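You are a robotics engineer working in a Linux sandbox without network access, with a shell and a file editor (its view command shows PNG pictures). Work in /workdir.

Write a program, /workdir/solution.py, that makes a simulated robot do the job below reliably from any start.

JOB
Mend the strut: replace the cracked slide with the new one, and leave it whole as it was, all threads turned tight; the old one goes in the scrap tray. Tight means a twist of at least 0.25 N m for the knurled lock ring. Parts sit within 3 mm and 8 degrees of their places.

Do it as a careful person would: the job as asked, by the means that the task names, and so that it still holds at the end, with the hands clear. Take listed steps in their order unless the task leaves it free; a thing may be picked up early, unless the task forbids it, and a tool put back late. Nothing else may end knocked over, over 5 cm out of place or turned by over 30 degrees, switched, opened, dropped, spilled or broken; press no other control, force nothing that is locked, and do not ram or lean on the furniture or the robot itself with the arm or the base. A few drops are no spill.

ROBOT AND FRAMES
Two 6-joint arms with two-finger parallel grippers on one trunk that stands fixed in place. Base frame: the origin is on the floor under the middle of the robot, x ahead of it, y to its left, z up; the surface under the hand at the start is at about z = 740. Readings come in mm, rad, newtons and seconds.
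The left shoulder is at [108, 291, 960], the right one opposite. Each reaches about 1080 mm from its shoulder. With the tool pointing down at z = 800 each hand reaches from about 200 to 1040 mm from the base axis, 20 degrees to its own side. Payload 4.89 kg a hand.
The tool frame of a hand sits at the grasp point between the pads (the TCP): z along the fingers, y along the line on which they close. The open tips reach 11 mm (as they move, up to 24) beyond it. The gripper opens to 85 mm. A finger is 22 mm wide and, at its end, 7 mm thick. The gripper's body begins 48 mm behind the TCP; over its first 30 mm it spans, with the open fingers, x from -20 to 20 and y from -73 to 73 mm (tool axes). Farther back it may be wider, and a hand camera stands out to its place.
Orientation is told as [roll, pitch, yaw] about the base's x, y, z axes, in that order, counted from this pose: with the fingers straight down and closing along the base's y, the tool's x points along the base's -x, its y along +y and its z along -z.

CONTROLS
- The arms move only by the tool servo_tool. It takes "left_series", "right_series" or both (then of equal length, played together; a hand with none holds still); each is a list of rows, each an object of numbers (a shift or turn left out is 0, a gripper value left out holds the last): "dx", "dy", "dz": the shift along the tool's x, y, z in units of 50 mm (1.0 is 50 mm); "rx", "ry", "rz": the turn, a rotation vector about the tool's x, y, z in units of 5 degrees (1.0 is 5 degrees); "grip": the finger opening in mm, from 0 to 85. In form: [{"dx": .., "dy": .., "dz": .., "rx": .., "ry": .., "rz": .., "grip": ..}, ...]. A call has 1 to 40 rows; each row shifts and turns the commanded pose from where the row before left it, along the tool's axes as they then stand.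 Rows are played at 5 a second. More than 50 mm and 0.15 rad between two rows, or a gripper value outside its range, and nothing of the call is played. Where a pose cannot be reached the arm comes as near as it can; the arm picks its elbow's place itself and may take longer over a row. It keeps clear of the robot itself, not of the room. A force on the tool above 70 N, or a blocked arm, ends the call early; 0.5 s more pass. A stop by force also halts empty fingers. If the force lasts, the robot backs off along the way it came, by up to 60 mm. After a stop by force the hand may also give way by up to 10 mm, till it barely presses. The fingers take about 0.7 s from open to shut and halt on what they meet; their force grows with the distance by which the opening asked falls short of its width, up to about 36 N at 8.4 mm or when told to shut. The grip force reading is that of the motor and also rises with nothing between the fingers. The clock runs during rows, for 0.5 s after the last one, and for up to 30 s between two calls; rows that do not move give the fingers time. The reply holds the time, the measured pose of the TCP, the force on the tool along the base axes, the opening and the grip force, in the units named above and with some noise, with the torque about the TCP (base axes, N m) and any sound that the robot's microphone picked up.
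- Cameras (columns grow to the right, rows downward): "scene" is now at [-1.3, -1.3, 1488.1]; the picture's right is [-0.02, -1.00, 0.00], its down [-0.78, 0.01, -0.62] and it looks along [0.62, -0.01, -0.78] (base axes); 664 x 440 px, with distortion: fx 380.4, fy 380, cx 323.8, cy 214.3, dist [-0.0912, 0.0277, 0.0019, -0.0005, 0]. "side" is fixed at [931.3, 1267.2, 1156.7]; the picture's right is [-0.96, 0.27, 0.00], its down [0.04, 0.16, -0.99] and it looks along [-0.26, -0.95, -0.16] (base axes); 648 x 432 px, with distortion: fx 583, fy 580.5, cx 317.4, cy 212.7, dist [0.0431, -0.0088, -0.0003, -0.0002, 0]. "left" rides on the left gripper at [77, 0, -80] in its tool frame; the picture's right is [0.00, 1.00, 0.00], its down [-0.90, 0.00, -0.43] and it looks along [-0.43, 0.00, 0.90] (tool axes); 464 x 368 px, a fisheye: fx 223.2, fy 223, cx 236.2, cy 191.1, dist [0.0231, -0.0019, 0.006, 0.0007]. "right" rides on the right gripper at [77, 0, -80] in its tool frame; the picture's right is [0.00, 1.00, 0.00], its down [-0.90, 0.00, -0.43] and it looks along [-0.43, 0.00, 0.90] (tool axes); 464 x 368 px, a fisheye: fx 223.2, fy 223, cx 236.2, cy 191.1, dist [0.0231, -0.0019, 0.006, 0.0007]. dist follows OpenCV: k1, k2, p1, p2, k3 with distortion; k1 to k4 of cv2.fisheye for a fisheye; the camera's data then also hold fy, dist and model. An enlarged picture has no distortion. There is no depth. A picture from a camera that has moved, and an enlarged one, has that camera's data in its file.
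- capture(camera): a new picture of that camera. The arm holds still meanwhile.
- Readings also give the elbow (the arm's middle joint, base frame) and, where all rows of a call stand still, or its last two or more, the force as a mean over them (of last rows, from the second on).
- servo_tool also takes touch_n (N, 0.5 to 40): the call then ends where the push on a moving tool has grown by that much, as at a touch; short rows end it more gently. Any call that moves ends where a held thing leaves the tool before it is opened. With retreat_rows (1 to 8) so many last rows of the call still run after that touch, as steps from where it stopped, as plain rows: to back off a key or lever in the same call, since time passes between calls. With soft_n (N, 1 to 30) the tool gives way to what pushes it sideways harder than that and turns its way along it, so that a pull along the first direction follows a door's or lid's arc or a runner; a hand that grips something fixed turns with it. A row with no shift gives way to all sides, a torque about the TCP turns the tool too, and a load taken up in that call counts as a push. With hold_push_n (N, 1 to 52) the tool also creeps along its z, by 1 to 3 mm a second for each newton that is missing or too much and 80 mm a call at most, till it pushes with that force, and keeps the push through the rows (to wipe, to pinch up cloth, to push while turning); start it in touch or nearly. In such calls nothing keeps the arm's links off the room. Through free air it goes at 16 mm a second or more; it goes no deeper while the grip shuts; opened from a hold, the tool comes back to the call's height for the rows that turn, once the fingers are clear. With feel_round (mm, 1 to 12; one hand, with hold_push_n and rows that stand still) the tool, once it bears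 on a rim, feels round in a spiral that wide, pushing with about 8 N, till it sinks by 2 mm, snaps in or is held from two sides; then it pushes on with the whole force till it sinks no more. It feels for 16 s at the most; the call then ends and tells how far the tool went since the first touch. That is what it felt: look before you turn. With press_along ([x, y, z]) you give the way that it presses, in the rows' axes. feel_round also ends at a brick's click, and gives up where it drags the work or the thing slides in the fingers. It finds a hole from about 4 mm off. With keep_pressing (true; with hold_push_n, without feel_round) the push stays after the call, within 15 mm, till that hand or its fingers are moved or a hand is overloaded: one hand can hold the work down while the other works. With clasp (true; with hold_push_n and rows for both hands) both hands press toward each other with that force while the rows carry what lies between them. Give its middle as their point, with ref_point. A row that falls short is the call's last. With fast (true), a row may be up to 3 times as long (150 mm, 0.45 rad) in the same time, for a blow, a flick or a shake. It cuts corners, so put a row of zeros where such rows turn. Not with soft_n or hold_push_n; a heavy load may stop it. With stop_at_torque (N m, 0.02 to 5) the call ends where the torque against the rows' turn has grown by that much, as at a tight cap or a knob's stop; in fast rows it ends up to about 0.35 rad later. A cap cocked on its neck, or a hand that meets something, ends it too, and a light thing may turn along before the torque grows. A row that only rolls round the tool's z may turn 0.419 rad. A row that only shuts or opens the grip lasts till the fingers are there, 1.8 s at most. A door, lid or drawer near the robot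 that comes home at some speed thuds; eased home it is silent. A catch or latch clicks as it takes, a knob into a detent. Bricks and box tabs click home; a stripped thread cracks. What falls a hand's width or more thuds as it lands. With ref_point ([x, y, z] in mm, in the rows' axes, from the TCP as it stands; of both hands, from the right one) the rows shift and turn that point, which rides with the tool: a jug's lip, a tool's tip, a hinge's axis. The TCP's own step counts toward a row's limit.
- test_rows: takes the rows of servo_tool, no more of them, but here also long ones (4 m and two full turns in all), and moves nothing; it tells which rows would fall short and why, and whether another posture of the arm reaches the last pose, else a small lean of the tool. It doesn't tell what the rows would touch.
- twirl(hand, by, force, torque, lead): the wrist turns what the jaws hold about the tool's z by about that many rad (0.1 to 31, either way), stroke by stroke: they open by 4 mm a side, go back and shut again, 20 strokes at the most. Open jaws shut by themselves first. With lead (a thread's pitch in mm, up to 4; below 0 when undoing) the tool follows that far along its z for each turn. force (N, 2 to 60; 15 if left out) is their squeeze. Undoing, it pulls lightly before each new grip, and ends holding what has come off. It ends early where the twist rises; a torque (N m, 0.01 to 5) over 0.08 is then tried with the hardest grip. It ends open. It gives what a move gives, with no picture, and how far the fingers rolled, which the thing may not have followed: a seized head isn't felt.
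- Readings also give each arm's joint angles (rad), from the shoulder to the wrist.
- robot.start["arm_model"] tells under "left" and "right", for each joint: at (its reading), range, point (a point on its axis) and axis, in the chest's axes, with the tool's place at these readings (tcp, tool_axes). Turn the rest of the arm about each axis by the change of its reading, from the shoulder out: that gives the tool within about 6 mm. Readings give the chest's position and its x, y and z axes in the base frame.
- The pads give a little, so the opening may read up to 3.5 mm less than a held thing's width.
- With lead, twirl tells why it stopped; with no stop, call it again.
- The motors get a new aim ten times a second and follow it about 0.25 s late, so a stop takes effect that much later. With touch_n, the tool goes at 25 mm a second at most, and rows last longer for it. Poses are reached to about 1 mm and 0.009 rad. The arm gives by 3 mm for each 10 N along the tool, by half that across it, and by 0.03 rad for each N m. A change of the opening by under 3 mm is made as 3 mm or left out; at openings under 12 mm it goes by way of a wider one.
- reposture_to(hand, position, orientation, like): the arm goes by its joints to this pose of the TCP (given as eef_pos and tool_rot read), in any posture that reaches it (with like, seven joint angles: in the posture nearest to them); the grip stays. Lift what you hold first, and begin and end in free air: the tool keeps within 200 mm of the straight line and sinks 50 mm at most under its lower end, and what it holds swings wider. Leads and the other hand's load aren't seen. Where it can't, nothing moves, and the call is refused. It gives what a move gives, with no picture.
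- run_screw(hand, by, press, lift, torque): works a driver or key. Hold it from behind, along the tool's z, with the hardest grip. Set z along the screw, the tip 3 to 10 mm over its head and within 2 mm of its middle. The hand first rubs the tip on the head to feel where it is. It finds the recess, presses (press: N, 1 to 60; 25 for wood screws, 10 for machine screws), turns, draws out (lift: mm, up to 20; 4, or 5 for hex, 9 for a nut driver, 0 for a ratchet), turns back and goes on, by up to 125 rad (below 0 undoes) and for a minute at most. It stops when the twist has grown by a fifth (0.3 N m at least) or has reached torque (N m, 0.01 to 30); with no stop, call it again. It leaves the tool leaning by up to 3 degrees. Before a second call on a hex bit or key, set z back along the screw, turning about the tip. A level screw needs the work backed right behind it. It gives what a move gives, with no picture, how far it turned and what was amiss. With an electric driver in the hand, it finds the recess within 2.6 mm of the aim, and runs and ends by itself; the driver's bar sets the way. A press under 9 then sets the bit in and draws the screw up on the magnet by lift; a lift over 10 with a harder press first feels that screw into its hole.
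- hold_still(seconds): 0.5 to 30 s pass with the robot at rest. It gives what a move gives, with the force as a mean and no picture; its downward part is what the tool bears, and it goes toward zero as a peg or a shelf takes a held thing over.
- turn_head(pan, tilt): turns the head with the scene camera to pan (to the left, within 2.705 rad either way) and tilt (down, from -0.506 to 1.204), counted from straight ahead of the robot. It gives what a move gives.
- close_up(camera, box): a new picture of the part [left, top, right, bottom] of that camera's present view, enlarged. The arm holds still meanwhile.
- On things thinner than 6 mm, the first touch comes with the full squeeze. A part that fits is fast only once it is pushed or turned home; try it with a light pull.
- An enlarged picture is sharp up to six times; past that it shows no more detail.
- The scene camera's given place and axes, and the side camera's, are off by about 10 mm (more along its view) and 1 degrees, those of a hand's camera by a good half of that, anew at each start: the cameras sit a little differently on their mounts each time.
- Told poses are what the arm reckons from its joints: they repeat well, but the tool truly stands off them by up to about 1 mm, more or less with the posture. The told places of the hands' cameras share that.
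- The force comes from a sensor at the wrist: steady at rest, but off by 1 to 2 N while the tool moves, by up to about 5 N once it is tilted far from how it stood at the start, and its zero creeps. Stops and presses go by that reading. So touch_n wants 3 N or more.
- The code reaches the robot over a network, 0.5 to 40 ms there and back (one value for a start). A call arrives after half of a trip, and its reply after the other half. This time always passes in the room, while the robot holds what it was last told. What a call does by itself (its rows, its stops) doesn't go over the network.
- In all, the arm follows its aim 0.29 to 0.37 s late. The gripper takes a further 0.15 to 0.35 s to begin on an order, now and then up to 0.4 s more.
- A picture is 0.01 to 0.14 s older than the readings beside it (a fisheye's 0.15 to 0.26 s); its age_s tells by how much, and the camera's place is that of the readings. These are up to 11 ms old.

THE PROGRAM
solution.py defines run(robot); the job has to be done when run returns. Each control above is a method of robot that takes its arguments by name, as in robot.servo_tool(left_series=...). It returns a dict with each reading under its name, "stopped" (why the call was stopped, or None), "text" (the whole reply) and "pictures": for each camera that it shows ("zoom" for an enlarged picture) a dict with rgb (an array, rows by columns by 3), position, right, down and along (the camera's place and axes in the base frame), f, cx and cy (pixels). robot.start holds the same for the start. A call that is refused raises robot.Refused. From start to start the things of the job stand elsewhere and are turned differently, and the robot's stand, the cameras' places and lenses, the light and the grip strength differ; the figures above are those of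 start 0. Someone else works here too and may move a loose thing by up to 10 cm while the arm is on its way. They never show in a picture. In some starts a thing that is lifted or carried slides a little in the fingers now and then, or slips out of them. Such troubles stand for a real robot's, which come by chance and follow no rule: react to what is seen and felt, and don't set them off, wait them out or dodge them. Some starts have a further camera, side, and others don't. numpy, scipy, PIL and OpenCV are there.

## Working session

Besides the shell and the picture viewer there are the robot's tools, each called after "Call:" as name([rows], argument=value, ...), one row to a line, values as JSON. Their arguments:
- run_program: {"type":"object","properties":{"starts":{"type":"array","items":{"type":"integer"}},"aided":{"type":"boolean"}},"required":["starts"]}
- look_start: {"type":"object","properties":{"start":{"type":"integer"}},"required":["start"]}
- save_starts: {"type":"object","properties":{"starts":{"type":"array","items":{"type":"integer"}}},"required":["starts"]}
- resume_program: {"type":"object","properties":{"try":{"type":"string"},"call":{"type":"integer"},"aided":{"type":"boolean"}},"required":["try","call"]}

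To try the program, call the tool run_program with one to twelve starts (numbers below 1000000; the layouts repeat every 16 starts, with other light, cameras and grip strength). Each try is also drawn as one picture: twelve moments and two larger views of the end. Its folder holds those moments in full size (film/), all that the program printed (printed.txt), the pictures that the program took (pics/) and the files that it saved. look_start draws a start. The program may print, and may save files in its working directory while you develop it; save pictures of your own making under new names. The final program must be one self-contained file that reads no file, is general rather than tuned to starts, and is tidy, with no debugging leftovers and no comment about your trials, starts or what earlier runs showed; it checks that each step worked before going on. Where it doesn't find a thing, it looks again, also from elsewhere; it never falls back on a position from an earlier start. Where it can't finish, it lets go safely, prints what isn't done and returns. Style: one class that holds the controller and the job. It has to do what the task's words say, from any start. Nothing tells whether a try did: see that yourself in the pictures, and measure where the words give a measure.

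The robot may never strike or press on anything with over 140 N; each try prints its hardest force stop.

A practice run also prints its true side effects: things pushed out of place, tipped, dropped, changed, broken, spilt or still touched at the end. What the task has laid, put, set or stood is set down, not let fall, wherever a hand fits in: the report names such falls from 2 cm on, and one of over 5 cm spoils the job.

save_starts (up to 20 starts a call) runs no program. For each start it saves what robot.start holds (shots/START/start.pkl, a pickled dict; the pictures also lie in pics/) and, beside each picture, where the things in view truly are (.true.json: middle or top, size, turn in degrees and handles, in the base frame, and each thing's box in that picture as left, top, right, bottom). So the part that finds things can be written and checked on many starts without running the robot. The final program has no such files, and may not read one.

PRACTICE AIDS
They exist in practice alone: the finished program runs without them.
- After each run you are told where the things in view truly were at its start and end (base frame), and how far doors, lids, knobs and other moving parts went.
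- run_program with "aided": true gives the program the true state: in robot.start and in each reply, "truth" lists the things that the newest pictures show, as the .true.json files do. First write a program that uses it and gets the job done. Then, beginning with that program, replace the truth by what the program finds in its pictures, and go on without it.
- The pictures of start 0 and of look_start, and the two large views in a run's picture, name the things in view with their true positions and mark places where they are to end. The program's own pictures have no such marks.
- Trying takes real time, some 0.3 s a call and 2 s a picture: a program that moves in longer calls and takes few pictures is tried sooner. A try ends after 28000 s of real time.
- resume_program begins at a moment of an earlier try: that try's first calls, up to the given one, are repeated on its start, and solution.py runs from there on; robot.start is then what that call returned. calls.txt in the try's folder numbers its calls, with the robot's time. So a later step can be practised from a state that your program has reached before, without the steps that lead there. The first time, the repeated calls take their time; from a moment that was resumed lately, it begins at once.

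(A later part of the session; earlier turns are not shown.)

```bash
cd /workdir && cat src/c_models.py
```

```text
# ---------------------------------------------------------------- the things

BENCH = 740
FAR_EDGE = -340  # of the bench, in the strut's frame; the arms stay on this side of it
SEATS = {"stand": (0, 0, 0), "old slide": (0, 0, 52), "new slide": (0, 0, 52), "tube": (30, 0, 68),
         "pin": (30, 0, 68), "spacer": (0, 0, 82), "collar": (0, 0, 104), "ring": (0, 0, 118), "cap": (0, 0, 140)}
SLIDE = [rod(16.8, 0, 30), rod(12.5, -0.1, 30.1),
         *[rod(3.6, y, y + 5.05, axis=1, at=(30, 0, 16)) for y in (-9.65, 4.6)],
         box((16.8, 43.9), (4.7, 9.55), (0.5, 29.3)), box((16.8, 43.9), (-9.55, -4.7), (0.5, 29.3)),
         box((16.8, 44), (-9.4, 9.4), (0.4, 6.5))]
BODIES = {
    "stand": [box((-60, 260), (-50, 50), (0, 11.8)), box((-24.5, 24.5), (-29.6, 29.6), (12, 38)),
              rod(11, 38, 158.5), lathe([(11, 158.5), (9, 162.3)]), rod(14, 46, 52),
              box((180, 238.6), (-19.7, 19.7), (12, 57)), box((231, 238.6), (-19.7, 19.7), (57, 71.8)),
              box((180, 230.8), (12, 19.7), (57, 69)), box((180, 230.8), (-19.7, -12), (57, 69)),
              *[rod(4, 11.8, 12.2, at=(x, y, 0)) for x in (-48, 248) for y in (-38, 38)],
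              *[rod(3.8, 38, 38.5, at=(x, y, 0)) for x in (-17, 17) for y in (-22, 22)]],
    "old slide": SLIDE,
    "new slide": SLIDE,
    "tube": [box((-11.8, 17), (-3.85, 3.85), (-9.9, 9.9)), lathe([(11, 17), (13.8, 21), (13.8, 46), (11, 50)], axis=0),
             rod(11, 50, 200, axis=0), rod(3.5, -4, 4, axis=1)],
    "pin": [lathe([(1.6, -15), (3, -13), (3, 10)], axis=1), rod(8.1, 10, 13.1, axis=1, sides=8),
            rod(5.5, 13.1, 20, axis=1), lathe([(8.1, 20), (8.1, 35.1), (7, 36.2)], axis=1, sides=8)],
    "spacer": [lathe([(14.6, 0), (15.1, 1.5), (15.1, 20.8), (14.6, 22.3)]), rod(12.4, -0.1, 22.4)],
    "collar": [rod(15.5, 0, 14), rod(12.5, -0.1, 14.1), box((-36, -15.5), (-2.9, 2.9), (0.3, 13.7))],
    "ring": [rod(18.4, 0, 16), rod(12.5, -0.1, 16.1)],
    "cap": [rod(15.35, 0, 25), lathe([(15.35, 25), (11, 29.2)]), box((-9.6, 9.6), (-3.9, 3.9), (29.2, 54))],
    "tray": [box((-75, 75), (-60, 60), (0, 4)), *[box((-75, 75), (y, y + 3), (0, 30)) for y in (-60, 57)],
             *[box((x, x + 3), (-60, 60), (0, 30)) for x in (-75, 72)]],
    "leaflet": [np.vstack([box((-210, 210), (0, -193), [0]), box((-210, 210), (-140, -193), [265])])],
}
SHAPES = {name: shape(*bodies, spacing=1 if name not in ("tray", "leaflet") else 3) for name, bodies in BODIES.items()}
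SHAPES["tube"] = shape(*BODIES["tube"], most=30)  # its polished shaft mirrors the mat and must not outweigh the tongue
STACK = ["old slide", "tube", "pin", "spacer", "collar", "ring", "cap"]
MENDED = ["new slide", *STACK[1:]]
WHOLE = shape(*[corners + SEATS[name] for name in ["stand", *STACK] for corners in BODIES[name]])
UPRIGHTS = shape(*BODIES["stand"][1:])


def places(xs, ys):
    return np.array(list(product(xs, ys)), float)


def circle(radius, count=12):
    return rod(radius, 0, 0, sides=count)[:count, :2]


PATTERNS = {
    "stand": [("blue", 34, places((-19, 0, 19), (-23, 23))), ("gold", 126, circle(9, 6)), ("dark", 160, circle(6, 6)),
              ("wood", 12, places((-48, 70, 110, 150, 200, 248), (-40, 40))),
              ("mat", 0, np.vstack([places(range(-40, 260, 50), (-68, 68)), places((-80, 285), (-30, 0, 30))]))],
    "tray": [("red", 28, np.vstack([places((-70, 70), range(-50, 51, 25)), places(range(-50, 51, 25), (-55, 55))])),
             ("red", 5, places((-40, 0, 40), (-25, 25))),
             ("mat", 20, np.vstack([places((-92, 92), (-40, 0, 40)), places((-50, 0, 50), (-77, 77))]))],
    "leaflet": [("pale", 10, places(range(-200, 201, 25), [-5])),
                ("pale", 130, places((-202, -105, 0, 105, 202), [-66])),
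                ("pale", 255, places(range(-200, 201, 25), [-129])),
                ("mat", 0, places(range(-200, 201, 25), [14])), ("mat", 0, places((-228, 228), (-5, -25)))],
}
BAR = [*[("pale", places([x], (-6, 6))) for x in range(-90, 91, 36)],  # the tube's pattern, without heights
       *[("dull", places([x], [0])) for x in (-118, 118)],
       *[("dull", places((x, x + 25, x + 50), [y])) for x in (-65, 15) for y in (-18, 18)]]


# ---------------------------------------------------------------- the arm

DOWN = np.diag([-1.0, 1.0, -1.0, 1.0])


def grasps(point, width, depths, yaws=(0,), pitches=(0,), axis=UP, turns=(0,)):
    """Grasps in a part's frame that pinch the point, so deep between the fingers, also turned about the part's axis."""
    tools = [frame(point, yaw, pitch) @ DOWN @ frame((0, 0, -depth))
             for pitch, depth, yaw in product(pitches, depths, yaws)]
    return [Grasp(turned(tool, np.zeros(3), np.array(axis), turn), width) for tool in tools for turn in turns]


def around(step):
    return sorted(range(-180, 180, step), key=abs)


def both_ways(*yaws):
    return list(dict.fromkeys((sign * yaw + half) % 360 for yaw in yaws for sign in (1, -1) for half in (0, 180)))


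def pinches(point, width, yaws=around(18)):
    """Grasps from all sides, for a part that lies the wrong way."""
    return [grasp for depth in (20, 13) for grasp in grasps(point, width, [depth], yaws, around(12))]


def slide_part(colour, *rests):
    return Part(colour, (13, 0, 15), 90, (150, 150), [(0, 0), (9.5, 90), (9.5, -90), *rests],
                grasps((34, 0, 19), 19.2, [12], pitches=(25, 18, 32)),
                pinches((0, 0, 15), 33.6, both_ways(0, 13, 26)) + pinches((13.5, 0, 15), 61, both_ways(90, 78, 66)))


PARTS = {
    "old slide": slide_part("grey"),
    "new slide": slide_part("dark", (0, 180)),
    "tube": Part("pale", (94, 0, 0), 250, (124, 92), [(1, 0)],
                 grasps((62, 0, 0), 22, (15.5, 17.5, 19), pitches=(15, 21, 8), axis=(1, 0, 0), turns=(13, -13)),
                 [grasp for x in (90, 120, 62, 150) for grasp in
                  grasps((x, 0, 0), 22, (15.5, 19), (0, 180), (0, 15, -15), (1, 0, 0), range(-100, 101, 10))]),
    "pin": Part("gold", (0, 14, 0), 80, (-30, 104), [(0, 0), (0, -90)],
                [grasp for y in (28, 32) for grasp in grasps((0, y, 0), 15.2, [21.5], [-90], (-15, -8, -22))],
                pinches((0, 26, 0), 15.2, (90, -90))),
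    "spacer": Part("pale", (0, 0, 11), 70, (-92, 100), [(0, 0), (0, 90)],
                   grasps((0, 0, 16), 29.6, [18.5], around(30)), pinches((0, 0, 11), 29.6)),
    "collar": Part("pale", (-10, 0, 7), 85, (110, 152), [(0, 0), (-20, 90), (-20, -90)],
                   grasps((0, 0, 7), 30.5, [18.5], (0, 180, 30, -30, 150, -150)),
                   pinches((0, 0, 7), 30.5, both_ways(0, 18, 36)) + pinches((-10, 0, 7), 51.5, both_ways(90, 78))),
    "ring": Part("gold", (0, 0, 8), 70, (40, 152), [(0, 0), (0, 90)],
                 grasps((0, 0, 8), 38, [16.5], around(30)), pinches((0, 0, 10), 38)),
    "cap": Part("dark", (0, 0, 24), 90, (-62, 160), [(0, 0), *[(pitch, 90) for pitch in (0, 30, -30, 60, -60, 90)]],
                grasps((0, 0, 13), 30.5, [13], around(30)), pinches((0, 0, 15), 30.5)),
}
ROUND = ("spacer", "ring")
SYMMETRY = {"spacer": 5, "ring": 5, "cap": 180}  # turns about their axis that don't show
LENGTHWISE = {"tube": 0, "pin": 1}  # the axis of the parts that lie on their side
SAG = frame(roll=-3.5)  # of the pin in its holes
PERCH = frame((3.8, 0, 0), pitch=-4.2)  # of the tube when its far end stays on the cradle's rim
SKEW = 20       # of the tube to the fork while the tongue's corner finds the slot
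POST_TOP = 162
PITCH = 1.5     # of the ring's thread
THREAD = 4      # how far above its seat the ring is free of the thread
UNFAST = {"ring": THREAD, "cap": 3}  # the parts that have to be made fast, and how high they stand before that
TIGHT = 0.36    # N m, with a margin over what the job asks
GAPE = 14       # how much wider than a part the fingers open
LEAN = 38       # how far the hand may lean when it sets a part down
HOVER = 60      # how high above a grasp the hand stops to look
BEARINGS = (180, 155, 130, 105)  # from the post, for carrying parts up and down beside it
CELL = 2.5      # of the map of the bench
MAP = 560       # how far it reaches from the post
SURE = 0.5      # the share of a part's outline that leaves no doubt
FOUND = 0.3     # the share of a part's outline that has to show


def resting(name, rest):
    """A part's pose when it lies on the plane z = 0 with that (pitch, roll) and has its middle over the origin."""
    pose = frame(pitch=rest[0], roll=rest[1])
    pose[:3, 3] = -apply(pose, PARTS[name].middle)
    pose[2, 3] -= lowest(SHAPES[name], pose)
    return pose


def which_way_up(views, pose, things):
    """A standing slide's pose, turned over if need be: its slot is open at the top only, and shows by its shade."""
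    over = frame((0, 0, 30), roll=180)
    upright = pose if pose[2, 2] > 0 else pose @ over
    across = apply(upright, box(range(22, 41, 2), (-7, -2.5, 0, 2.5, 7), [29.5])).reshape(-1, 5, 3)
    contrasts = [row[np.isfinite(row)] for row in np.ptp(colour_at(views, "light", across, things), axis=2)]
    contrasts = [np.median(row) for row in contrasts if len(row) > 4]
    return pose if not contrasts else upright if max(contrasts) > 0.35 else upright @ over


def close_range(name):
    """The middle and the size of the piece of a part that a close picture should show."""
    return ((18, 0, 0), 90) if name == "tube" else (PARTS[name].middle, PARTS[name].size + 10)


def entry(fork, depth, aside=0, skew=0):
    """The tube's pose with the lower half of its tongue so deep in the fork, and its far end above the cradle."""
    return fork @ frame((43.9 - depth, aside, 28), skew, -4) @ frame((11.8, 0, 0))


def finger_reach(width):
    """How far the tips stand out beyond the TCP."""
    return 24.5 - 0.0024 * (width - 10) ** 2


@lru_cache
def gripper(width):
    tip, half = finger_reach(width), width / 2
    side = [box((-11, 11), (half, half + 7.5), (tip - 37.5, tip)),
            np.vstack([box((-8, 8), (half + 7, half + 11), [tip - 14]),
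                       box((-13, 13), (half + 7, half + 22), [tip - 38])]),
            np.vstack([box((-18, 18), (half + 1, half + 28), [tip - 40]), box((-20, 20), (5, 60 + half / 3), [-65])])]
    body = np.vstack([box((-20, 20), (-42, 42), [-48]), box((-38, 38), (-42, 42), (-95, -130))])
    housing = box((-57, -30), (-16, 16), (-84, -122))
    return shape(*side, *[corners * [1, -1, 1] for corners in side], body, housing, spacing=5)


def placing(name, goal, hold, width):
    """The hand's pose for setting a part down at the goal: leaning no further than it may, and off the ground."""
    tool = goal @ inv(hold)
    if name == "tube":
        slant = np.arctan2(tool[:3, 2] @ np.cross(goal[:3, 0], UP), -tool[2, 2])
        tool = turned(tool, goal[:3, 3], goal[:3, 0], np.degrees(slant))
    lean, _ = lean_and_spin(tool)
    if np.degrees(norm(lean)) > LEAN:
        tool = turned(tool, apply(goal, PARTS[name].middle), lean / norm(lean), LEAN - np.degrees(norm(lean)))
    ground, part, hand = (lowest(*thing) for thing in
                          ((SHAPES[name], goal), (SHAPES[name], tool @ hold), (gripper(round(width)), tool)))
    return frame((ground - min(part, hand - 0.8)) * UP) @ tool


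def lowest(body, pose):
    return min(apply(pose, solid.corners)[:, 2].min() for solid in body.solids)


def within(body, pose, points, margin=0):
    """Which points lie over the base plate of a posed shape."""
    plate = body.solids[0].corners
    outside = np.abs(apply(inv(pose), points) - plate.mean(0)) - np.ptp(plate, axis=0) / 2
    return np.all(outside[..., :2] < margin, axis=-1)


def posture(tool, axis, side):
    """The last joint's angle and balls (x, y, z, radius) round the arm's links, or None if the pose is out of reach."""
    tip, along = tool[:3, 3], tool[:3, 2]
    wrist = tip - 242 * along
    x, y = (wrist - axis)[:2]
    if np.hypot(x, y) < 230 or min(norm(tip[:2]), norm(wrist[:2])) < 300:
        return None
    swing = np.arctan2(y, x) + side * np.arcsin(134 / np.hypot(x, y))
    ahead, left = np.array([np.cos(swing), np.sin(swing), 0]), np.array([-np.sin(swing), np.cos(swing), 0])
    link = np.cross(along, left)
    if norm(link) < 0.3:
        return None
    link /= norm(link)
    bend = wrist - 100 * link
    forearm_end = bend + side * 127 * left
    out, up = (forearm_end - axis) @ ahead, forearm_end[2] - axis[2]
    span = np.hypot(out, up)
    if not 200 < span < 811 or out < 60:
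        return None
    rise = np.arctan2(up, out) + np.arccos((425 ** 2 + span ** 2 - 392 ** 2) / (2 * 425 * span))
    elbow = axis + 425 * (np.cos(rise) * ahead + [0, 0, np.sin(rise)]) - side * 7 * left
    forearm = (forearm_end - elbow) / 392
    links = [(elbow, forearm_end, 16, 44), (forearm_end - 70 * forearm, forearm_end + 9 * forearm, 4, 64),
             (forearm_end, bend, 6, 46), (bend - 20 * link, wrist, 6, 46),
             (wrist - 20 * along, tip - 140 * along, 6, 46), (*apply(tool, [(83, 0, -96), (55, 0, -108)]), 2, 26)]
    balls = np.vstack([np.linspace([*start, radius], [*end, radius], count) for start, end, count, radius in links])
    return np.arctan2(link @ tool[:3, 1], -link @ tool[:3, 0]), balls


def gap(points, body, pose):
    """At least so far are the points from a posed shape; it counts up to 40 mm."""
    points, least = apply(inv(pose), points), 40.0
    for solid in body.solids:
        near = points[norm(points - solid.centre, axis=1) < solid.radius + least]
        if len(near):
            least = min(least, (near @ solid.planes[:, :3].T + solid.planes[:, 3]).max(1).min())
    return least


def ball_gap(balls, body, pose):
    """The distance between balls (x, y, z, radius) and the edges and faces of a posed shape."""
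    centres = apply(inv(pose), balls[:, :3])
    distance = body.tree.query(centres, distance_upper_bound=100)[0]
    for solid in body.solids:
        if norm(centres - solid.centre, axis=1).min() < solid.radius + 100:
            normals, offsets = solid.planes[:, :3], solid.planes[:, 3]
            heights = centres @ normals.T + offsets
            feet = centres - heights.max(1, keepdims=True) * normals[heights.argmax(1)]
            over_face = (feet @ normals.T + offsets).max(1) < 0.01
            distance = np.minimum(distance, np.where(over_face, heights.max(1), np.inf))
    return (distance - balls[:, 3]).min()


def dots(body, pose, most=400):
    """Points along a posed shape's edges."""
    return apply(pose, body.points[::len(body.points) // most + 1])


def servo_row(before, after, grip):
    step = untwist(inv(before) @ after)
    values = np.r_[step[:3] / 50, np.degrees(step[3:]) / 5].round(6).tolist()
    row = dict(zip(("dx", "dy", "dz", "rx", "ry", "rz"), values))
    return row if grip is None else dict(row, grip=float(grip))


def lean_and_spin(tool):
    """A tool's orientation as a turn about the vertical, followed by a lean away from straight down."""
    axis = np.cross([0, 0, -1], tool[:3, 2])
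    lean = axis / max(norm(axis), 1e-9) * np.arccos(np.clip(-tool[2, 2], -1, 1))
    upright = twist(np.r_[0, 0, 0, -lean]) @ tool @ DOWN
    return lean, np.arctan2(upright[1, 0], upright[0, 0])
```

```bash
cd /workdir && cat src/e_survey.py src/g_job.py src/h_run.py
```

```text
    # ------------------------------------------------------------ getting to know the bench

    def at(self, *point):
        return apply(self.strut, point)

    def heading(self):
        return yaw_of(self.strut)

    def park_arm(self, hand):
        """Draws an arm back and aside, as far as it stays on the robot's side of the bench."""
        self.use(hand)
        for y in range(275 if self.strut is None else 450, 150, -25):
            place = (345, self.side() * y, 1250)
            if self.strut is None or apply(inv(self.strut), place)[1] > FAR_EDGE + 150:
                break
        self.go(frame(place) @ DOWN, grip=85)

    def find_strut(self):
        """Finds the strut and the leaflet with the head's camera, and chooses the arm."""
        picture = self.robot.start["pictures"]["scene"]
        for pan, tilt in ((0, 0.85), (0.45, 0.8), (-0.45, 0.8), (0, 0.6), (None, None)):
            views = [dict(picture, pose=camera_pose(picture), hand=[], gain=balance(picture["rgb"]))]
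            score, pose = sweep(views, PATTERNS["stand"], (700, 0, BENCH), 700, range(0, 360, 5))[0]
            if score > 0.55:
                break
            if pan is None:
                raise RuntimeError("the strut is not in sight")
            self.park_arm("left")
            self.park_arm("right")
            self.robot.turn_head(pan=pan, tilt=tilt)
            picture = self.robot.capture(camera="scene")["pictures"]["scene"]
        self.strut = self.poses["stand"] = pose
        self.poses["leaflet"] = sweep(views, PATTERNS["leaflet"], pose[:3, 3], 500, range(0, 360, 4))[0][1]
        idle, busy = ("right", "left") if pose[1, 3] > 0 else ("left", "right")
        self.park_arm(idle)
        self.use(busy)
        self.glance()
        self.gain = None

    def fit_strut(self, views, slack):
        """Refines the strut's pose together with the camera's place on its mount."""
        self.strut, mount = refine(views, WHOLE, self.strut, [], [10, 10, 0.7, 0.001, 0.001, 0.05], self.strut, slack,
                                   np.array([6, 6, 6, 0.012, 0.012, 0.012]))
        self.remount(views, mount)
        self.poses.update({name: self.seat(name) for name in ["stand", *STACK]})
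        self.poses["pin"] = self.seat("pin") @ SAG

    def remount(self, views, correction):
        self.mount = self.mount @ correction
        for view in views:
            view["pose"] = view["pose"] @ correction

    def seat(self, name):
        return self.strut @ frame(SEATS[name])

    def survey(self):
        """Measures the strut, calibrates the hand's camera on it, and maps the bench. Returns the wide pictures."""
        views = [self.look_at(self.at(90, 0, 50), 400, self.heading() + turn) for turn in (90, 0, -90, 180)]
        views = [view for view in views if view]
        if len(views) < 2:
            raise RuntimeError("the arm can't get over the strut")
        rows, seen, yaws = [], [], self.heading() + np.arange(-24, 25, 2)
        for view in views:
            _, pose = sweep([view], PATTERNS["stand"], self.at(0, 0, 0), 70, yaws, cell=2)[0]
            pose, _ = refine([view], WHOLE, pose, [], [5, 5, 5, 0.01, 0.01, 0.05], pose, 4)
            rows.append(np.c_[np.eye(2), -view["pose"][:2, :2]])
            seen.append(pose)
        solution = np.linalg.lstsq(np.vstack(rows), np.concatenate([pose[:2, 3] for pose in seen]), rcond=None)[0]
        self.strut = frame((*solution[:2], BENCH), yaw_of(np.mean(seen, axis=0)))
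        self.remount(views, frame((*solution[2:], 0)))
        self.fit_strut(views, 5)
        wide = [self.look_at(self.at(u, 40, 0), 450, self.heading() + turn) for u, turn in ((380, 0), (-200, -90))]
        wide = views + [view for view in wide if view]
        self.find_furniture("leaflet", wide)
        self.find_furniture("tray", wide)
        looks = [((200, 0, 50), 220, -90, 170, 0), ((10, 0, 90), 230, -90, 200, -20),
                 ((10, 0, 90), 230, 0, 200, -5), ((20, 0, 90), 240, 90, 200, 15)]
        near = [self.look_at(self.at(*point), distance, self.heading() + turn, size, pitch)
                for point, distance, turn, size, pitch in looks]
        near = [view for view in near if view]
        before = self.mount
        self.fit_strut(views + near, 2)
        for view in wide[len(views):]:
            view["pose"] = view["pose"] @ inv(before) @ self.mount
        if edge_scores(near, WHOLE, self.strut, [], STILL, 0.5)[0] < 0.25:
            raise RuntimeError("the strut does not look as expected")
        self.map_mat(wide)
        return wide

    def find_furniture(self, name, views):
        score, pose = sweep(views, PATTERNS[name], self.at(0, -50, 0), 450, range(0, 360, 3), cell=4)[0]
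        if score > 0.5:
            self.poses[name], _ = refine(views, SHAPES[name], pose, self.things(name), [5, 5, 0, 0, 0, 0.05], pose, 4)
        return score > 0.5

    def map_mat(self, views):
        """Maps the bench's top, and for each place on it how far the bare mat reaches from there."""
        grid = apply(self.strut, plane_grid((0, 0, 0), MAP, CELL))
        bare = np.nan_to_num(colour_at(views, "mat", grid)).max(0) > 0.6
        bare = np.pad(bare[1:-1, 1:-1], 1).astype(np.uint8)
        self.room = CELL * cv2.distanceTransform(bare, cv2.DIST_L2, 5)
        rim = max(cv2.findContours(bare, cv2.RETR_EXTERNAL, cv2.CHAIN_APPROX_SIMPLE)[0], key=cv2.contourArea)
        self.bench = cv2.erode(cv2.fillConvexPoly(np.zeros_like(bare), cv2.convexHull(rim), 1), np.ones((9, 9)))

    def on_map(self, chart, points):
        """The least value that a map of the bench has under the points."""
        cells = (np.clip(apply(inv(self.strut), points)[:, :2], -MAP, MAP) + MAP) / CELL
        return chart[tuple(cells.round().astype(int).T)].min()

    # ------------------------------------------------------------ the ring's thread

    def stroke_range(self):
        """The yaws between which the hand can turn over the post, the clockwise end first."""
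        def free(yaw):
            return self.clear(self.over_ring(yaw), 50, 2, ["ring", "collar"])

        yaws = np.degrees(np.arctan2(*(self.at(0, 0, 0) - self.shoulder())[1::-1])) + np.arange(-130, 131, 10)
        runs = [list(run) for usable, run in groupby(yaws, free) if usable]
        longest = max(runs, key=len, default=[])
        if len(longest) < 4:
            raise RuntimeError("the hand has no room to turn the ring")
        return longest[0], longest[-1]

    def over_ring(self, yaw, rise=0):
        return frame(self.at(0, 0, 147 + rise), yaw) @ DOWN

    def regrip_ring(self, yaw, rise=0):
        """Lets go of the ring and takes it again at that yaw."""
        self.held = None
        self.grip(50)
        self.spin(self.over_ring(yaw, rise), 0.4)
        self.force_zero = self.read("ft_force")
        self.grip(0)
        if abs(self.width() - 38) > 4:
            raise RuntimeError("the fingers have missed the ring")

    def unscrew(self):
        """Turns the ring until it comes off its thread at a light pull."""
        low, high = self.stroke_range()
        rise, lead = self.rise("ring") if self.rise("ring") > 2 else 0, PITCH * (high - low) / 360
        for _ in range(int(8 * 360 / (high - low))):
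            self.regrip_ring(low)
            gain = min(lead, max(THREAD - rise, 0))
            self.spin(self.over_ring(high, gain), 0.3)
            rise += gain
            if gain < lead:
                if self.ease(self.eased_off(self.over_ring(high, gain + 10), UP), 11, 1.5) < 4:
                    self.held, self.held_width, self.threaded = "ring", self.width(), False
                    self.hold = inv(self.over_ring(0, gain)) @ frame(self.at(*SEATS["ring"]) + rise * UP)
                    self.feed(14 * UP, (12, 20), 5, 3)
                    self.spin(self.over_ring(np.clip(self.heading(), low, high), gain + 24), 0.3)
                    self.poses["ring"] = self.tool() @ self.hold
                    return
                self.go(self.over_ring(high, gain))
        raise RuntimeError("the ring does not come off its thread")

    def tighten(self):
        """Runs the ring down its thread and turns it tight."""
        low, high = self.stroke_range()
        rise, lead = self.rise("ring"), PITCH * (high - low) / 360
        self.grip(50)
        self.travel(self.over_ring(high, HOVER))
        self.go(self.over_ring(high, rise), 10)
        self.threaded = True
        for stroke in range(int(8 * 360 / (high - low))):
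            self.regrip_ring(high, rise)
            rise = max(rise - lead, 0)
            self.go(self.over_ring(high, rise - 0.5), rest=0)
            if self.spin(self.over_ring(low, rise - 0.5), 0.25 if rise > 1.5 else 0.12, stop_at_torque=0.12):
                if self.twist_home((low + high) / 2 + 7 * (stroke % 4)):
                    self.release()
                    self.poses["ring"] = self.seat("ring")
                    self.fast.add("ring")
                    return
        raise RuntimeError("the ring does not get tight")

    def twist_home(self, yaw):
        """Turns the ring on with the hardest grip. Returns whether the twist rose to what makes it tight."""
        self.regrip_ring(yaw)
        self.reading = self.robot.twirl(hand=self.hand, by=0.6, force=60, torque=TIGHT, lead=PITCH)
        self.use(self.hand)
        return "rose to the torque" in str(self.reading["stopped"])

    def rise(self, name):
        return self.poses[name][2, 3] - self.seat(name)[2, 3]

    def upside_down(self):
        """Whether the ring has slid past its thread without being turned; it takes the thread one way up only."""
        return not self.threaded and self.on_strut("ring") and self.rise("ring") < THREAD / 2

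    def turn_over(self):
        """Lays the ring on its rim, so that it goes back on the post the other way up."""
        if not self.move("ring", PARTS["ring"].rests[1:]):
            raise RuntimeError("there is no room to turn the ring over")
        if not self.on_strut("ring"):
            self.poses["ring"] = turned(self.poses["ring"], self.middle("ring"), UP, 180)

    # ------------------------------------------------------------ taking apart

    def draw_off(self, name):
        """Draws the held part clear of the strut."""
        self.fast.discard(name)
        self.doubted.discard(name)
        if name == "ring" and self.rise(name) < THREAD + 3 and not self.upside_down():
            self.unscrew()
        if name == "cap":
            self.shift(12 * UP, 2, rest=1)
        clear = {"pin": (0, 32, 0), "tube": (0, 0, 40)}.get(name, (0, 0, POST_TOP + 18 - SEATS[name][2]))
        by = apply(self.seat(name), clear) - (self.tool() @ self.hold)[:3, 3]
        way = self.strut[:3, 1] if name == "pin" else UP
        if by @ way > 3 and not self.feed(way * (by @ way), (12, 20, 30, 40), 5, 3):
            raise RuntimeError(f"the {name} is stuck")
        self.check_grip()

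    def fetch(self, name, *goals):
        """Takes the part from wherever it is, in a grasp that also suits the goals."""
        if name not in self.poses:
            self.hunt(name, self.at(0, 0, 0))
        for _ in range(12):
            grasp = self.grasp_for(name, self.poses[name], *goals) if self.poses[name][2, 2] > 0.9 else None
            if grasp is None:
                self.rearrange(name)
            elif self.take(name, grasp):
                return
        raise RuntimeError(f"the {name} can't be brought into a good grasp")

    def remove(self, name):
        if self.on_strut(name) or name not in self.poses or norm(self.middle(name)[:2] - self.at(60, 0, 0)[:2]) < 60:
            self.fetch(name)
            self.park()

    def sight_tray(self):
        """Measures the tray from above; where it isn't seen, looks along the whole mat."""
        spots = [self.poses["tray"][:3, 3]] if "tray" in self.poses else []
        for spot in [*spots, *[self.at(u, 30, 0) for u in (-250, 100, 400)]]:
            view = self.look_at(spot, 330, self.heading() - 90) or self.look_at(spot, 330, self.heading())
            if view and self.find_furniture("tray", [view]):
                return
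        raise RuntimeError("the scrap tray can't be found")

    def in_tray(self, name):
        if name not in self.poses or "tray" not in self.poses:
            return False
        return all(abs(apply(inv(self.poses["tray"]), self.middle(name))) < [60, 45, 32])

    def scrap(self, name):
        """Sets the old slide down in the scrap tray."""
        self.sight_tray()
        if not self.in_tray(name):
            self.fetch(name)
            lying = resting(name, PARTS[name].rests[0])
            self.set_down([frame(apply(self.poses["tray"], (x, 0, 4)), self.heading() + yaw) @ lying
                           for x in (0, -15, 15) for yaw in around(30)])
            self.sight_tray()
            self.review([name])
        if not self.in_tray(name):
            raise RuntimeError("the old slide is not in the tray")

    # ------------------------------------------------------------ putting together

    def require_clear(self, name, pose):
        if not self.approachable(name, pose @ inv(self.hold), self.width()):
            raise RuntimeError(f"the {name} has slid too far in the fingers")

    def slip_on(self, name):
        """Slips the held part over the post and down to its seat."""
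        seat = frame(UP * UNFAST.get(name, 0)) @ self.seat(name)
        over = frame(UP * (self.at(0, 0, POST_TOP) - seat[:3, 3])[2]) @ seat
        for _ in range(3):
            self.bring(frame(20 * UP) @ over)
            self.require_clear(name, seat)
            self.go(frame(5 * UP) @ over @ inv(self.hold), 5, rest=1)
            if self.feed(-15 * UP, (7, 7) if name == "new slide" else (8, 13, 18), 1.5, 3):
                home = (seat @ inv(self.hold))[2, 3]
                if self.feed(UP * min(home + 6 - self.aim[2, 3], -1), (6, 8, 8, 10), 5, 3):
                    self.feed(UP * (home - 4 - self.aim[2, 3]), (3, 5, 8), 1, 6)
                    return self.release()
            self.poses[name] = over @ frame((0, 0, 10))
            self.draw_off(name)
        raise RuntimeError(f"the {name} does not go down the post")

    def press_cap(self):
        """Presses on the cap with the shut fingertips, ever harder till it snaps home."""
        top = self.seat("cap") @ frame((0, 0, 54 + finger_reach(0)))
        tools = [top @ frame(yaw=yaw) @ DOWN for yaw in around(30)]
        tool = next((tool for tool in tools if self.clear(tool, 0, 2, ["cap"])), tools[0])
        self.travel(frame(30 * UP) @ tool)
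        self.grip(0)
        self.force_zero = self.read("ft_force")
        self.ease(tool, 4, 2)
        for force in (15, 22, 30, 40, 51):
            if "cap" not in self.fast and self.tool()[2, 3] > tool[2, 3] - 6:
                self.play([], rest=5, hold_push_n=force)
        self.shift(UP * (tool[2, 3] + 40 - self.aim[2, 3]), 5)
        self.grip(44)

    def sight_fork(self, views, play):
        """The slide's pose as it shows in the same picture as the part that has to go into its fork."""
        pose = frame(self.at(*SEATS["new slide"]), yaw_of(self.poses["new slide"]) if play else self.heading())
        pose[:2, 3] = self.poses["new slide"][:2, 3]
        guesses = [pose @ frame(yaw=yaw) for yaw in range(-play, play + 1, 2)]
        score, seen = self.match("new slide", views, guesses, box((-1, 0, 1), (-1, 0, 1), [0]), (0, 0, 0), None,
                                 [0.3, 0.5, 0.2, 0.002, 0.002, 0.02 if play else 0.002], 0.7)
        self.poses["new slide"] = seen if score > FOUND else pose
        return self.poses["new slide"]

    def hook_tongue(self, error):
        """Brings a corner of the tongue into the slot and against one cheek, so that the slide swings along with it."""
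        fork = self.poses["new slide"]
        side = -1 if (inv(self.strut) @ fork)[1, 0] > 0.05 else 1
        views = self.bring(entry(fork, -8, -5 * side, SKEW * side))
        self.require_clear("tube", self.seat("tube"))
        fork = self.sight_fork(views, 12)
        outside, inside = (entry(fork, depth, side * (0.6 * depth + error), SKEW * side) @ inv(self.hold)
                           for depth in (-4, 2.5))
        self.go(outside, 2)
        if self.ease(inside, 4, 0.7) < 2:
            self.poses["new slide"] = fork = fork @ frame(yaw=side * (4 + 1.3 * error))
            self.go(entry(fork, 4) @ inv(self.hold), 2, turn=0.03, rest=1)
            if self.ease(entry(fork, 26) @ inv(self.hold), 4, 1.5) < 4:
                return True
        self.go(entry(fork, -8) @ inv(self.hold), 3, turn=0.05, rest=1)
        return False

    def lay_tube(self):
        """Slides the tube's tongue into the fork from its open end, and then lowers the tube into the cradle."""
        for error in (0, 0, 1, -1, 0, 2, -2):
            if self.hook_tongue(error):
                seat = frame(self.poses["new slide"][:3, 3], self.heading()) @ frame((30, 0, 16))
                short = seat @ frame((-2.2, 0, 0))
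                self.go(frame(14 * UP) @ short @ inv(self.hold), 1, turn=0.015, rest=1)
                self.poses["new slide"] = seat @ frame((-30, 0, -16))
                height = self.lower(short)
                if height < 8:
                    self.go(short @ frame((1.6, 0, height + 0.5)) @ inv(self.hold), 1, rest=1)
                    return self.release()
                self.shift(30 * UP, 4, rest=1)
        raise RuntimeError("the tube does not go into the fork")

    def push_pin(self):
        """Pushes the pin through the fork and the tongue, up to its flange."""
        for u, z, yaw in ((0, 0, 0), (0, 0, 0), (0, 0.9, -1.5), (0, -0.9, 1.5), (0.9, 0, -1.5), (-0.9, 0, 1.5)):
            views = self.bring(self.seat("pin") @ frame((0, 32, 0)))
            self.require_clear("pin", self.seat("pin"))
            fork = inv(self.strut) @ self.sight_fork(views, 0)
            hole = self.strut @ frame(fork[:3, 3] * [1, 0, 1] + [30 + u, 0, 16 + z], yaw)
            goal, way = hole @ frame((0, -1.6, 0)) @ inv(self.hold), -hole[:3, 1]
            self.go(frame(-29 * way) @ goal, 3)
            if self.feed(29 * way, (7, 10, 10, 10), 1.5, 3):
                return self.release()
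            self.go(frame(-34 * way) @ goal, 4, rest=1)
        self.doubted.add("tube")
        raise RuntimeError("the pin does not go through its holes")

    def inspect(self, name):
        """Looks at a part that has just been let go, and at both ends of the tube."""
        views, beside = [self.close_look(name)], self.beside(self.aim)
        if name == "tube":
            views += filter(None, [self.look_at(self.at(215, 0, 68), 220, self.heading() - 90, 90, -22)])
        self.travel(beside)
        views.append(self.close_look(name))
        if not self.sight(name, views):
            self.hunt(name, self.middle(name))

    def sits_right(self, name, rise=0):
        if name not in self.poses or name in self.doubted:
            return False
        offset = inv(self.seat(name)) @ self.poses[name]
        axis = {"pin": 1, "spacer": 2, "ring": 2}.get(name, 0)
        turn = angle_between(offset[:3, axis], np.eye(3)[axis])
        turn = min(turn, 180 - turn) if name == "cap" else turn
        return norm(offset[:3, 3] - rise * UP) < 2.6 and turn < {"pin": 6, "tube": 2}.get(name, 4)

    def install(self, name):
        """Puts the part in its place on the strut, makes it fast and checks that it sits right."""
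        rises = [0] if name in self.fast else np.arange(UNFAST.get(name, 0) + 1)
        if not any(self.sits_right(name, rise) for rise in rises):
            self.fetch(name, *self.fitting_poses(name))
            if name == "tube":
                self.lay_tube()
            elif name == "pin":
                self.push_pin()
            else:
                self.slip_on(name)
            self.inspect(name)
        if name == "ring" and self.upside_down():
            return self.turn_over()
        if name in UNFAST and name not in self.fast and any(self.sits_right(name, rise) for rise in rises):
            if name == "ring":
                self.tighten()
            else:
                self.press_cap()
            self.inspect(name)
        if not self.done(name):
            raise RuntimeError(f"the {name} does not sit right")

    def done(self, name):
        if name == "old slide":
            return self.in_tray(name)
        return self.sits_right(name) and (name in self.fast or name not in UNFAST)

    # ------------------------------------------------------------ the job

    def recover(self):
        """After a step has failed: leaves the hand empty and above the work, and finds what it held."""
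        name, self.held = self.held, None
        self.play([], grip=0 if name else None)
        if name and self.width() > self.held_width - 5:
            self.held, self.poses[name] = name, self.tool() @ self.hold
            if self.on_strut(name):
                self.draw_off(name)
            return self.park()
        place = self.tool()[:3, 3]
        self.grip(min(max(self.width() + GAPE, 40), 85))
        self.shift(np.clip(self.at(0, 0, 230)[2] - place[2], 0, HOVER) * UP, 15)
        if name:
            self.hunt(name, place)

    def next_step(self):
        """The next (action, part), by how things are known to stand; None once all is done."""
        wrong = self.left_undone()
        if not wrong:
            return None
        name = wrong[0]
        if name == "old slide" and name in self.poses and not self.on_strut(name):
            return self.scrap, name
        over = STACK[1:] if "slide" in name else STACK[STACK.index(name) + 1:]
        over = [other for other in over if self.on_strut(other)]
        if over:
            return self.remove, over[-1]
        return self.scrap if name == "old slide" else self.install, name

    def attempt(self, action, name):
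        """Does a step, and recovers from what goes wrong in it."""
        for step in (lambda: action(name), self.recover, self.recover, self.let_go):
            try:
                return step()
            except (RuntimeError, self.robot.Refused) as trouble:
                print(f"{name}: {trouble}")
        raise RuntimeError(f"no way to go on with the {name}")

    def review(self, names):
        """Measures once more the parts that later steps may have shifted."""
        for name in names:
            if not self.sight(name, self.close_views(self.middle(name), PARTS[name].size + 20)):
                self.hunt(name, self.middle(name))

    def work(self):
        self.find_strut()
        views = self.survey()
        self.hunt("new slide", self.at(300, 0, 0), views)
        self.mend()

    def mend(self):
        """Works step by step until all is done, and still is so at a last look."""
        tries = Counter()
        while step := self.next_step():
            tries[step] += 1
            if tries[step] > 8:
                raise RuntimeError(f"too many tries with the {step[1]}")
            self.attempt(*step)
            if not self.next_step():
                self.review(("collar", "pin", "old slide"))

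    def let_go(self):
        """Puts down by feel what the hand may still hold, on a free spot if it gets there, and lifts the hand clear."""
        name = self.held
        if name:
            spots = islice(self.free_spots(name, PARTS[name].rests[0]), 20)
            routes = (self.route(frame(45 * UP) @ placing(name, spot, self.hold, self.width())) for spot in spots)
            poses = next(filter(None, routes), [])
            self.held = None
            self.poses.pop(name, None)
            self.play(poses)
            self.force_zero = self.read("ft_force")
            self.ease(frame(UP * (BENCH - self.aim[2, 3])) @ self.aim, 4, 2)
        self.release()

    def left_undone(self):
        return [name for name in ["old slide", *MENDED] if self.strut is None or not self.done(name)]


def run(robot):
    mender = Mender(robot)
    try:
        mender.work()
        print("The strut is mended, and the old slide is in the scrap tray.")
    except Exception as trouble:
        print(f"Stopped: {trouble}. Not in place: {', '.join(mender.left_undone())}.")
        with suppress(RuntimeError, robot.Refused):
            mender.let_go()
```

```bash
cd /workdir && cat dev/t11.py; echo ------; cat dev/t25.py; echo ------; cat dev/t26.py; echo -----; cat dev/resume.py; echo ----; cat dev/x4.py; echo; cat dev/dev.py; ls runs/057_start93; cat dev/s.sh
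```

```text
exec(open('dev/off.py').read())
class Sim(Mender):
    """planning only"""
    def __init__(s,run,step,k=0):
        S=pickle.load(open(f'/workdir/runs/{run}/states.pkl','rb')); d=dict([x for x in S if x['step']==step][k]); d.pop('t'); d.pop('step')
        s.held=None; s.hold=np.eye(4); s.fast=set(); s.blocked=[]; s.doubted=set(); s.__dict__.update(d); s.reading={'chest position':[0,0,960]}; s.w=85
    def width(s): return s.w
    def tool(s): return s.aim
    rel=Dev.rel
if __name__=='__main__' and len(sys.argv)==1:
    m=Sim('023_start3','install spacer')
    n='ring'; g=m.grasp_for(n,m.seat(n)); m.aim=frame(40*UP)@m.poses[n]@g.pose; m.held=n; m.hold=inv(g.pose); m.w=36
    goal=frame(UP*(POST_TOP+18-118))@m.seat(n)@g.pose
    st=m.stage(goal); print(m.rel(st@DOWN),m.rel(m.aim@DOWN))
    load=(SHAPES[n],m.hold)
    for dz in (0,30,60,100,150):
        print(dz,[m.clear(frame(dz*UP)@m.aim,36,mg,load=load) for mg in (-3,1,10,20)],[m.clear(frame(dz*UP)@st,36,mg,load=load) for mg in (-3,1,10,20)])
    print(m.route(st) is None); m.aim=st; print(m.route(goal) is None)
    for mg in (1,5,10,15,20): print(mg,m.clear(goal,36,mg,load=load))
------
# which means get at a displaced slide
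import sys; sys.argv.append('x')
exec(open('/workdir/dev/t11.py').read())
from multiprocessing import Pool
RUNS=['039_start1','037_start3','039_start4','039_start5','039_start8','039_start13','039_start7']
FORK=pinches((36,0,20),19.2,(0,180))
def job(run):
    m=Sim(run,'install new slide'); n='new slide'; P0=m.poses[n]; rng=np.random.default_rng(1); res=[]
    for k in range(30):
        while True:
            a=rng.uniform(0,6.28); P=frame(rng.uniform(40,100)*np.array([np.cos(a),np.sin(a),0]))@P0@frame(yaw=rng.uniform(-5,5))
            q=apply(inv(m.strut)@P,(13,0,0))
            if min(gap(dots(SHAPES[n],frame(2*UP)@P),*t) for t in m.things(n))>8 and q[0]<505 and q[1]<195: break
        m.poses[n]=P
        def tipsok(top,leans):
            outward=np.degrees(np.arctan2(*(top-m.shoulder())[1::-1])); by=frame(yaw=outward)[:3,0]*-25
            return any(all(m.clear(frame(s)@frame(top,outward+yaw,-lean)@DOWN@frame((0,0,-finger_reach(0))),0,1.5,[n]) for s in (0*UP,30*UP,by)) for lean in leans for yaw in range(-60,61,10))
        if m.grasp_for(n,P,m.seat(n)): r='fit'
        elif any(m.loose_grasps(n,P)): r='loose'
        else:
            r=''
            if any(m.approachable(n,P@g.pose,g.width) for g in m.ranked(FORK,P)): r+='F'
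            top=apply(P,(0,0,30)); back=(m.shoulder()-top)*[1,1,0]; back/=norm(back)
            if tipsok(top,range(24,60,8)): r+='D'
            elif tipsok(top,range(24,70,3)): r+='d'
            if tipsok(top+14*back,range(24,70,4)): r+='r'
            if tipsok(apply(P,(38,0,30)),range(24,70,4)): r+='f'
        res.append(r or '-')
    return run,dict(Counter(res))
if __name__=='__main__':
    for r in Pool(2).imap(job,RUNS): print(r)
------
import sys; sys.argv.append('x')
exec(open('/workdir/dev/t11.py').read().replace("dev/off.py","/workdir/dev/off.py"))
from multiprocessing import Pool
RUNS=['039_start1','037_start3','039_start4','039_start8','039_start13']
def why(m,tool,w):
    arm=m.posture(tool)
    if arm is None: return 'R'
    if (arm[1][:,2]-arm[1][:,3]).min()<BENCH+10: return 'bench'
    r=[]
    for n,P in m.poses.items():
        if n!='new slide':
            g=ball_gap(arm[1],SHAPES[n],P)
            if g<7.5 if n=='leaflet' else g<1.5:
                k=min(range(len(arm[1])),key=lambda i:ball_gap(arm[1][i:i+1],SHAPES[n],P)); r.append((n,k,round(g)))
    return r
def job(run):
    m=Sim(run,'install new slide'); n='new slide'; P0=m.poses[n]; rng=np.random.default_rng(1); res=[]
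    for k in range(30):
        while True:
            a=rng.uniform(0,6.28); P=frame(rng.uniform(40,100)*np.array([np.cos(a),np.sin(a),0]))@P0@frame(yaw=rng.uniform(-5,5))
            q=apply(inv(m.strut)@P,(13,0,0))
            if min(gap(dots(SHAPES[n],frame(2*UP)@P),*t) for t in m.things(n))>8 and q[0]<505 and q[1]<195: break
        m.poses[n]=P
        if m.grasp_for(n,P,m.seat(n)) or any(m.loose_grasps(n,P)): continue
        top=apply(P,(0,0,30)); outward=np.degrees(np.arctan2(*(top-m.shoulder())[1::-1])); B=[]
        for lean in range(24,70,3):
            for yaw in range(-60,61,5):
                w=why(m,frame(top,outward+yaw,-lean)@DOWN@frame((0,0,-finger_reach(0))),0)
                if isinstance(w,list): B.append((min([x[2] for x in w],default=99),lean,yaw,w))
        res.append(f'{q[:2].round()} {round(norm((top-m.shoulder())[:2]))} {max(B) if B else None}')
    return run+'\n  '+'\n  '.join(res)
if __name__=='__main__':
    for r in Pool(2).imap(job,RUNS): print(r)
-----
# usage: python3 dev/resume.py RUN "step name"  -> writes dev/state.py (BLOB), prints call number
import sys,pickle,zlib,base64,re
S=pickle.load(open(f'/workdir/runs/{sys.argv[1]}/states.pkl','rb')); d=[x for x in S if x['step']==sys.argv[2]][int(sys.argv[3]) if len(sys.argv)>3 else 0]
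open('/workdir/dev/state.py','w').write('BLOB=%r\n'%base64.b64encode(zlib.compress(pickle.dumps(d,4))).decode())
L=open(f'/workdir/runs/{sys.argv[1]}/calls.txt').read().split('\n')
print(d['t'],[l[:60] for l in L if any(abs(float(x)-d['t'])<0.11 for x in re.findall(r'(\d+\.\d+) s',l))])
----
def run(robot):
    m=Dev(robot); m.restore(BLOB); guarded(m,m.mend)



# ================= dev helpers
import pickle, time, builtins, traceback
LOG=None
ZERO=np.zeros((368,464,3),np.uint8)
def print(*a,**k): builtins.print(*a,**k,file=LOG,flush=True)
np.set_printoptions(precision=2,suppress=True,linewidth=200)
TN={'old slide':'cracked slide','new slide':'new slide','tube':'brace tube','pin':'brace pin','spacer':'spacer sleeve','collar':'strap collar','ring':'knurled lock ring','cap':'eye cap','tray':'scrap tray','leaflet':'strut leaflet'}
def ypr(T): return Rotation.from_matrix(T[:3,:3]).as_euler('xyz',degrees=True)[::-1].round(1)
class Dev(Mender):
    def __init__(s,robot):
        super().__init__(robot); s.views=[]; s.T={}; s.tag=''; s.note(robot.start)
        for f in ('capture','close_up'):
            def wrap(g):
                def h(**k):
                    r=g(**k); s.note(r); return r
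                return h
            try: setattr(robot,f,wrap(getattr(robot,f)))
            except Exception as e: print('nowrap',e)
    def note(s,r):
        for t in r.get('truth',[]) or []:
            if 'centre' in t: s.T[t['name']]=t
    def view(s,picture):
        v=super().view(picture)
        with open('views.pkl','ab') as f: pickle.dump(dict(picture,tool=s.tool(),width=s.width(),tag=s.tag,mount=s.mount,gain=s.gain,poses=dict(s.poses),held=s.held,hold=s.hold,truth=dict(s.T),strut=s.strut),f)
        return v
    def truth(s,*names):
        for n in names:
            t=s.T.get(TN[n])
            if t: print('   T',n,apply(inv(s.strut),t['centre']).round(1),round((t['yaw']-s.heading())%360-180,1),t['tilt'])
    def rel(s,T):
        t=inv(s.strut)@T; return f'{t[:3,3].round(1)} {ypr(t)}'
    def log(s,tag):
        r=s.reading
        extra=[l for l in r['text'].split('\n') if not l.startswith(('t:','left','right','chest','head','truth','stops so'))]
        print(f"{r['t']:.1f} {tag}: p",s.rel(s.tool()@DOWN) if s.strut is not None else '','F',((s.strut[:3,:3].T if s.strut is not None else np.eye(3))@s.read('ft_force')).round(1),'Mz',s.read('ft_torque')[2],'w',s.width(),' | '.join(x[:70] for x in extra))
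    def save(s): pass
    def match(s,*a):
        r=super().match(*a); s.M=(getattr(s,'M',[])+[r[0]])[-2:]; return r
    def look_in_hand(s):
        h=s.hold
        try: return super().look_in_hand()
        finally:
            d=untwist(inv(frame((0,0,15)))@s.hold@inv(h)@frame((0,0,15))); d[3:]*=57.3
            if max(s.M)<0.5 or norm(d[:3])>3 or norm(d[3:])>4: print(f'    inhand {s.held}',np.round(s.M,2),d.round(1))
    def sight(s,n,v):
        r=super().sight(n,v)
        if not r: print('    NOT THERE',n)
        elif n in s.poses and s.T.get(TN[n]): print('    sight',n,s.rel(s.poses[n]),s.err(n,s.poses[n]))
        return r
    def hunt(s,n,*a):
        super().hunt(n,*a); print('    HUNT',n,s.rel(s.poses[n]),s.err(n,s.poses[n]))
    def rearrange(s,n):
        print('    rearrange',n); return super().rearrange(n)
    def stroke(s,n,*a):
        r=super().stroke(n,*a)
        if r: print('    STROKE',n)
        return r
    def match_on_post(s,n,*a):
        r=super().match_on_post(n,*a); print(f'    post {n} {r[0]:.2f} {s.rel(r[1])}',s.err(n,r[1])); return r
    def match_loose(s,n,*a):
        r=super().match_loose(n,*a); print(f'    loose {n} {r[0]:.2f} {s.rel(r[1])}',s.err(n,r[1])); return r
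    def err(s,n,P):
        t=s.T.get(TN[n]); c={'tube':(94,0,0),'pin':(0,10.7,0),'collar':(-10.3,0,7),'cap':(0,0,27),'old slide':(13.7,0,15),'new slide':(13.7,0,15)}.get(n,PARTS[n].middle)
        if not t: return ''
        return f"err {(s.strut[:3,:3].T@(apply(P,c)-t['centre'])).round(1)} {(yaw_of(P)-t['yaw'])%360-180:.0f} tilt {t['tilt']}"
    def recover(s):
        s.log('  RECOVER held %s'%s.held); return super().recover()
    def ease(s,goal,force,step):
        r=super().ease(goal,force,step)
        if r>1.5: s.log(f'  ease f{force} short {r:.1f}')
        return r
    def attempt(s,step,name):
        print(f"== {s.reading['t']:.0f}s {step.__name__} {name}"); s.tag=step.__name__+' '+name
        s.states.append(dict(t=s.reading['t'],step=s.tag,hand=s.hand,strut=s.strut,mount=s.mount,gain=s.gain,lens=dict(s.lens,rgb=ZERO),poses=dict(s.poses),room=s.room.astype(np.uint8),bench=s.bench,aim=s.aim,fast=set(s.fast),threaded=s.threaded)); pickle.dump(s.states,open('states.pkl','wb'))
        try: return super().attempt(step,name)
        finally: s.save()
    states=[]
    def restore(s,blob):
        import zlib,base64
        d=pickle.loads(zlib.decompress(base64.b64decode(blob))); d.pop('t'); d.pop('step'); s.__dict__.update(d)
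        if s.room.shape[0]==201:
            r=np.zeros((449,449),np.uint8); r[24:425,24:425]=cv2.resize(s.room,(401,401)); s.room=r
            rim=max(cv2.findContours((r>0).astype(np.uint8),cv2.RETR_EXTERNAL,cv2.CHAIN_APPROX_SIMPLE)[0],key=cv2.contourArea)
            s.bench=cv2.erode(cv2.fillConvexPoly(np.zeros_like(r),cv2.convexHull(rim),1),np.ones((9,9)))
    def play(s,*a,**k):
        try: r=super().play(*a,**k)
        except RuntimeError: s.log('  play LOST '); raise
        t=s.reading['text']
        if 'heard' in t or 'leant' in t or (r and ('touch_n' not in k or 'changed by as much' not in r)): s.log('  play '+str(r)[:110])
        return r

def guarded(m,f):
    global LOG; LOG=open('log.txt','w'); t0=time.process_time()
    try: f()
    except Exception as e: print(traceback.format_exc()); builtins.print('FAILED',repr(e)[:100])
    m.save(); import resource; print('cpu',round(time.process_time()-t0),'t',m.reading['t'],'rss',resource.getrusage(0).ru_maxrss//1024)
def _ms(s,n,*a):
    r=Mender.match_seated(s,n,*a); print(f'    seated {n} {r[0]:.2f} {s.rel(r[1])}',s.err(n,r[1])); return r
Dev.match_seated=_ms
def _th(s,*a):
    r=Mender.twist_home(s,*a); print('    twirl',r,s.reading['stopped']); return r
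Dev.twist_home=_th
def _hk(s,*a):
    r=Mender.hook_tongue(s,*a)
    if not r: print('    HOOK MISS')
    return r
Dev.hook_tongue=_hk
calls.txt
film
film.png
log.txt
pics
printed.txt
solution.py
states.pkl
views.pkl
#!/bin/bash
# short logs: only what is out of the ordinary
cd /workdir; for r in "$@"; do python3 dev/short.py $r ${N:-12}; done
```

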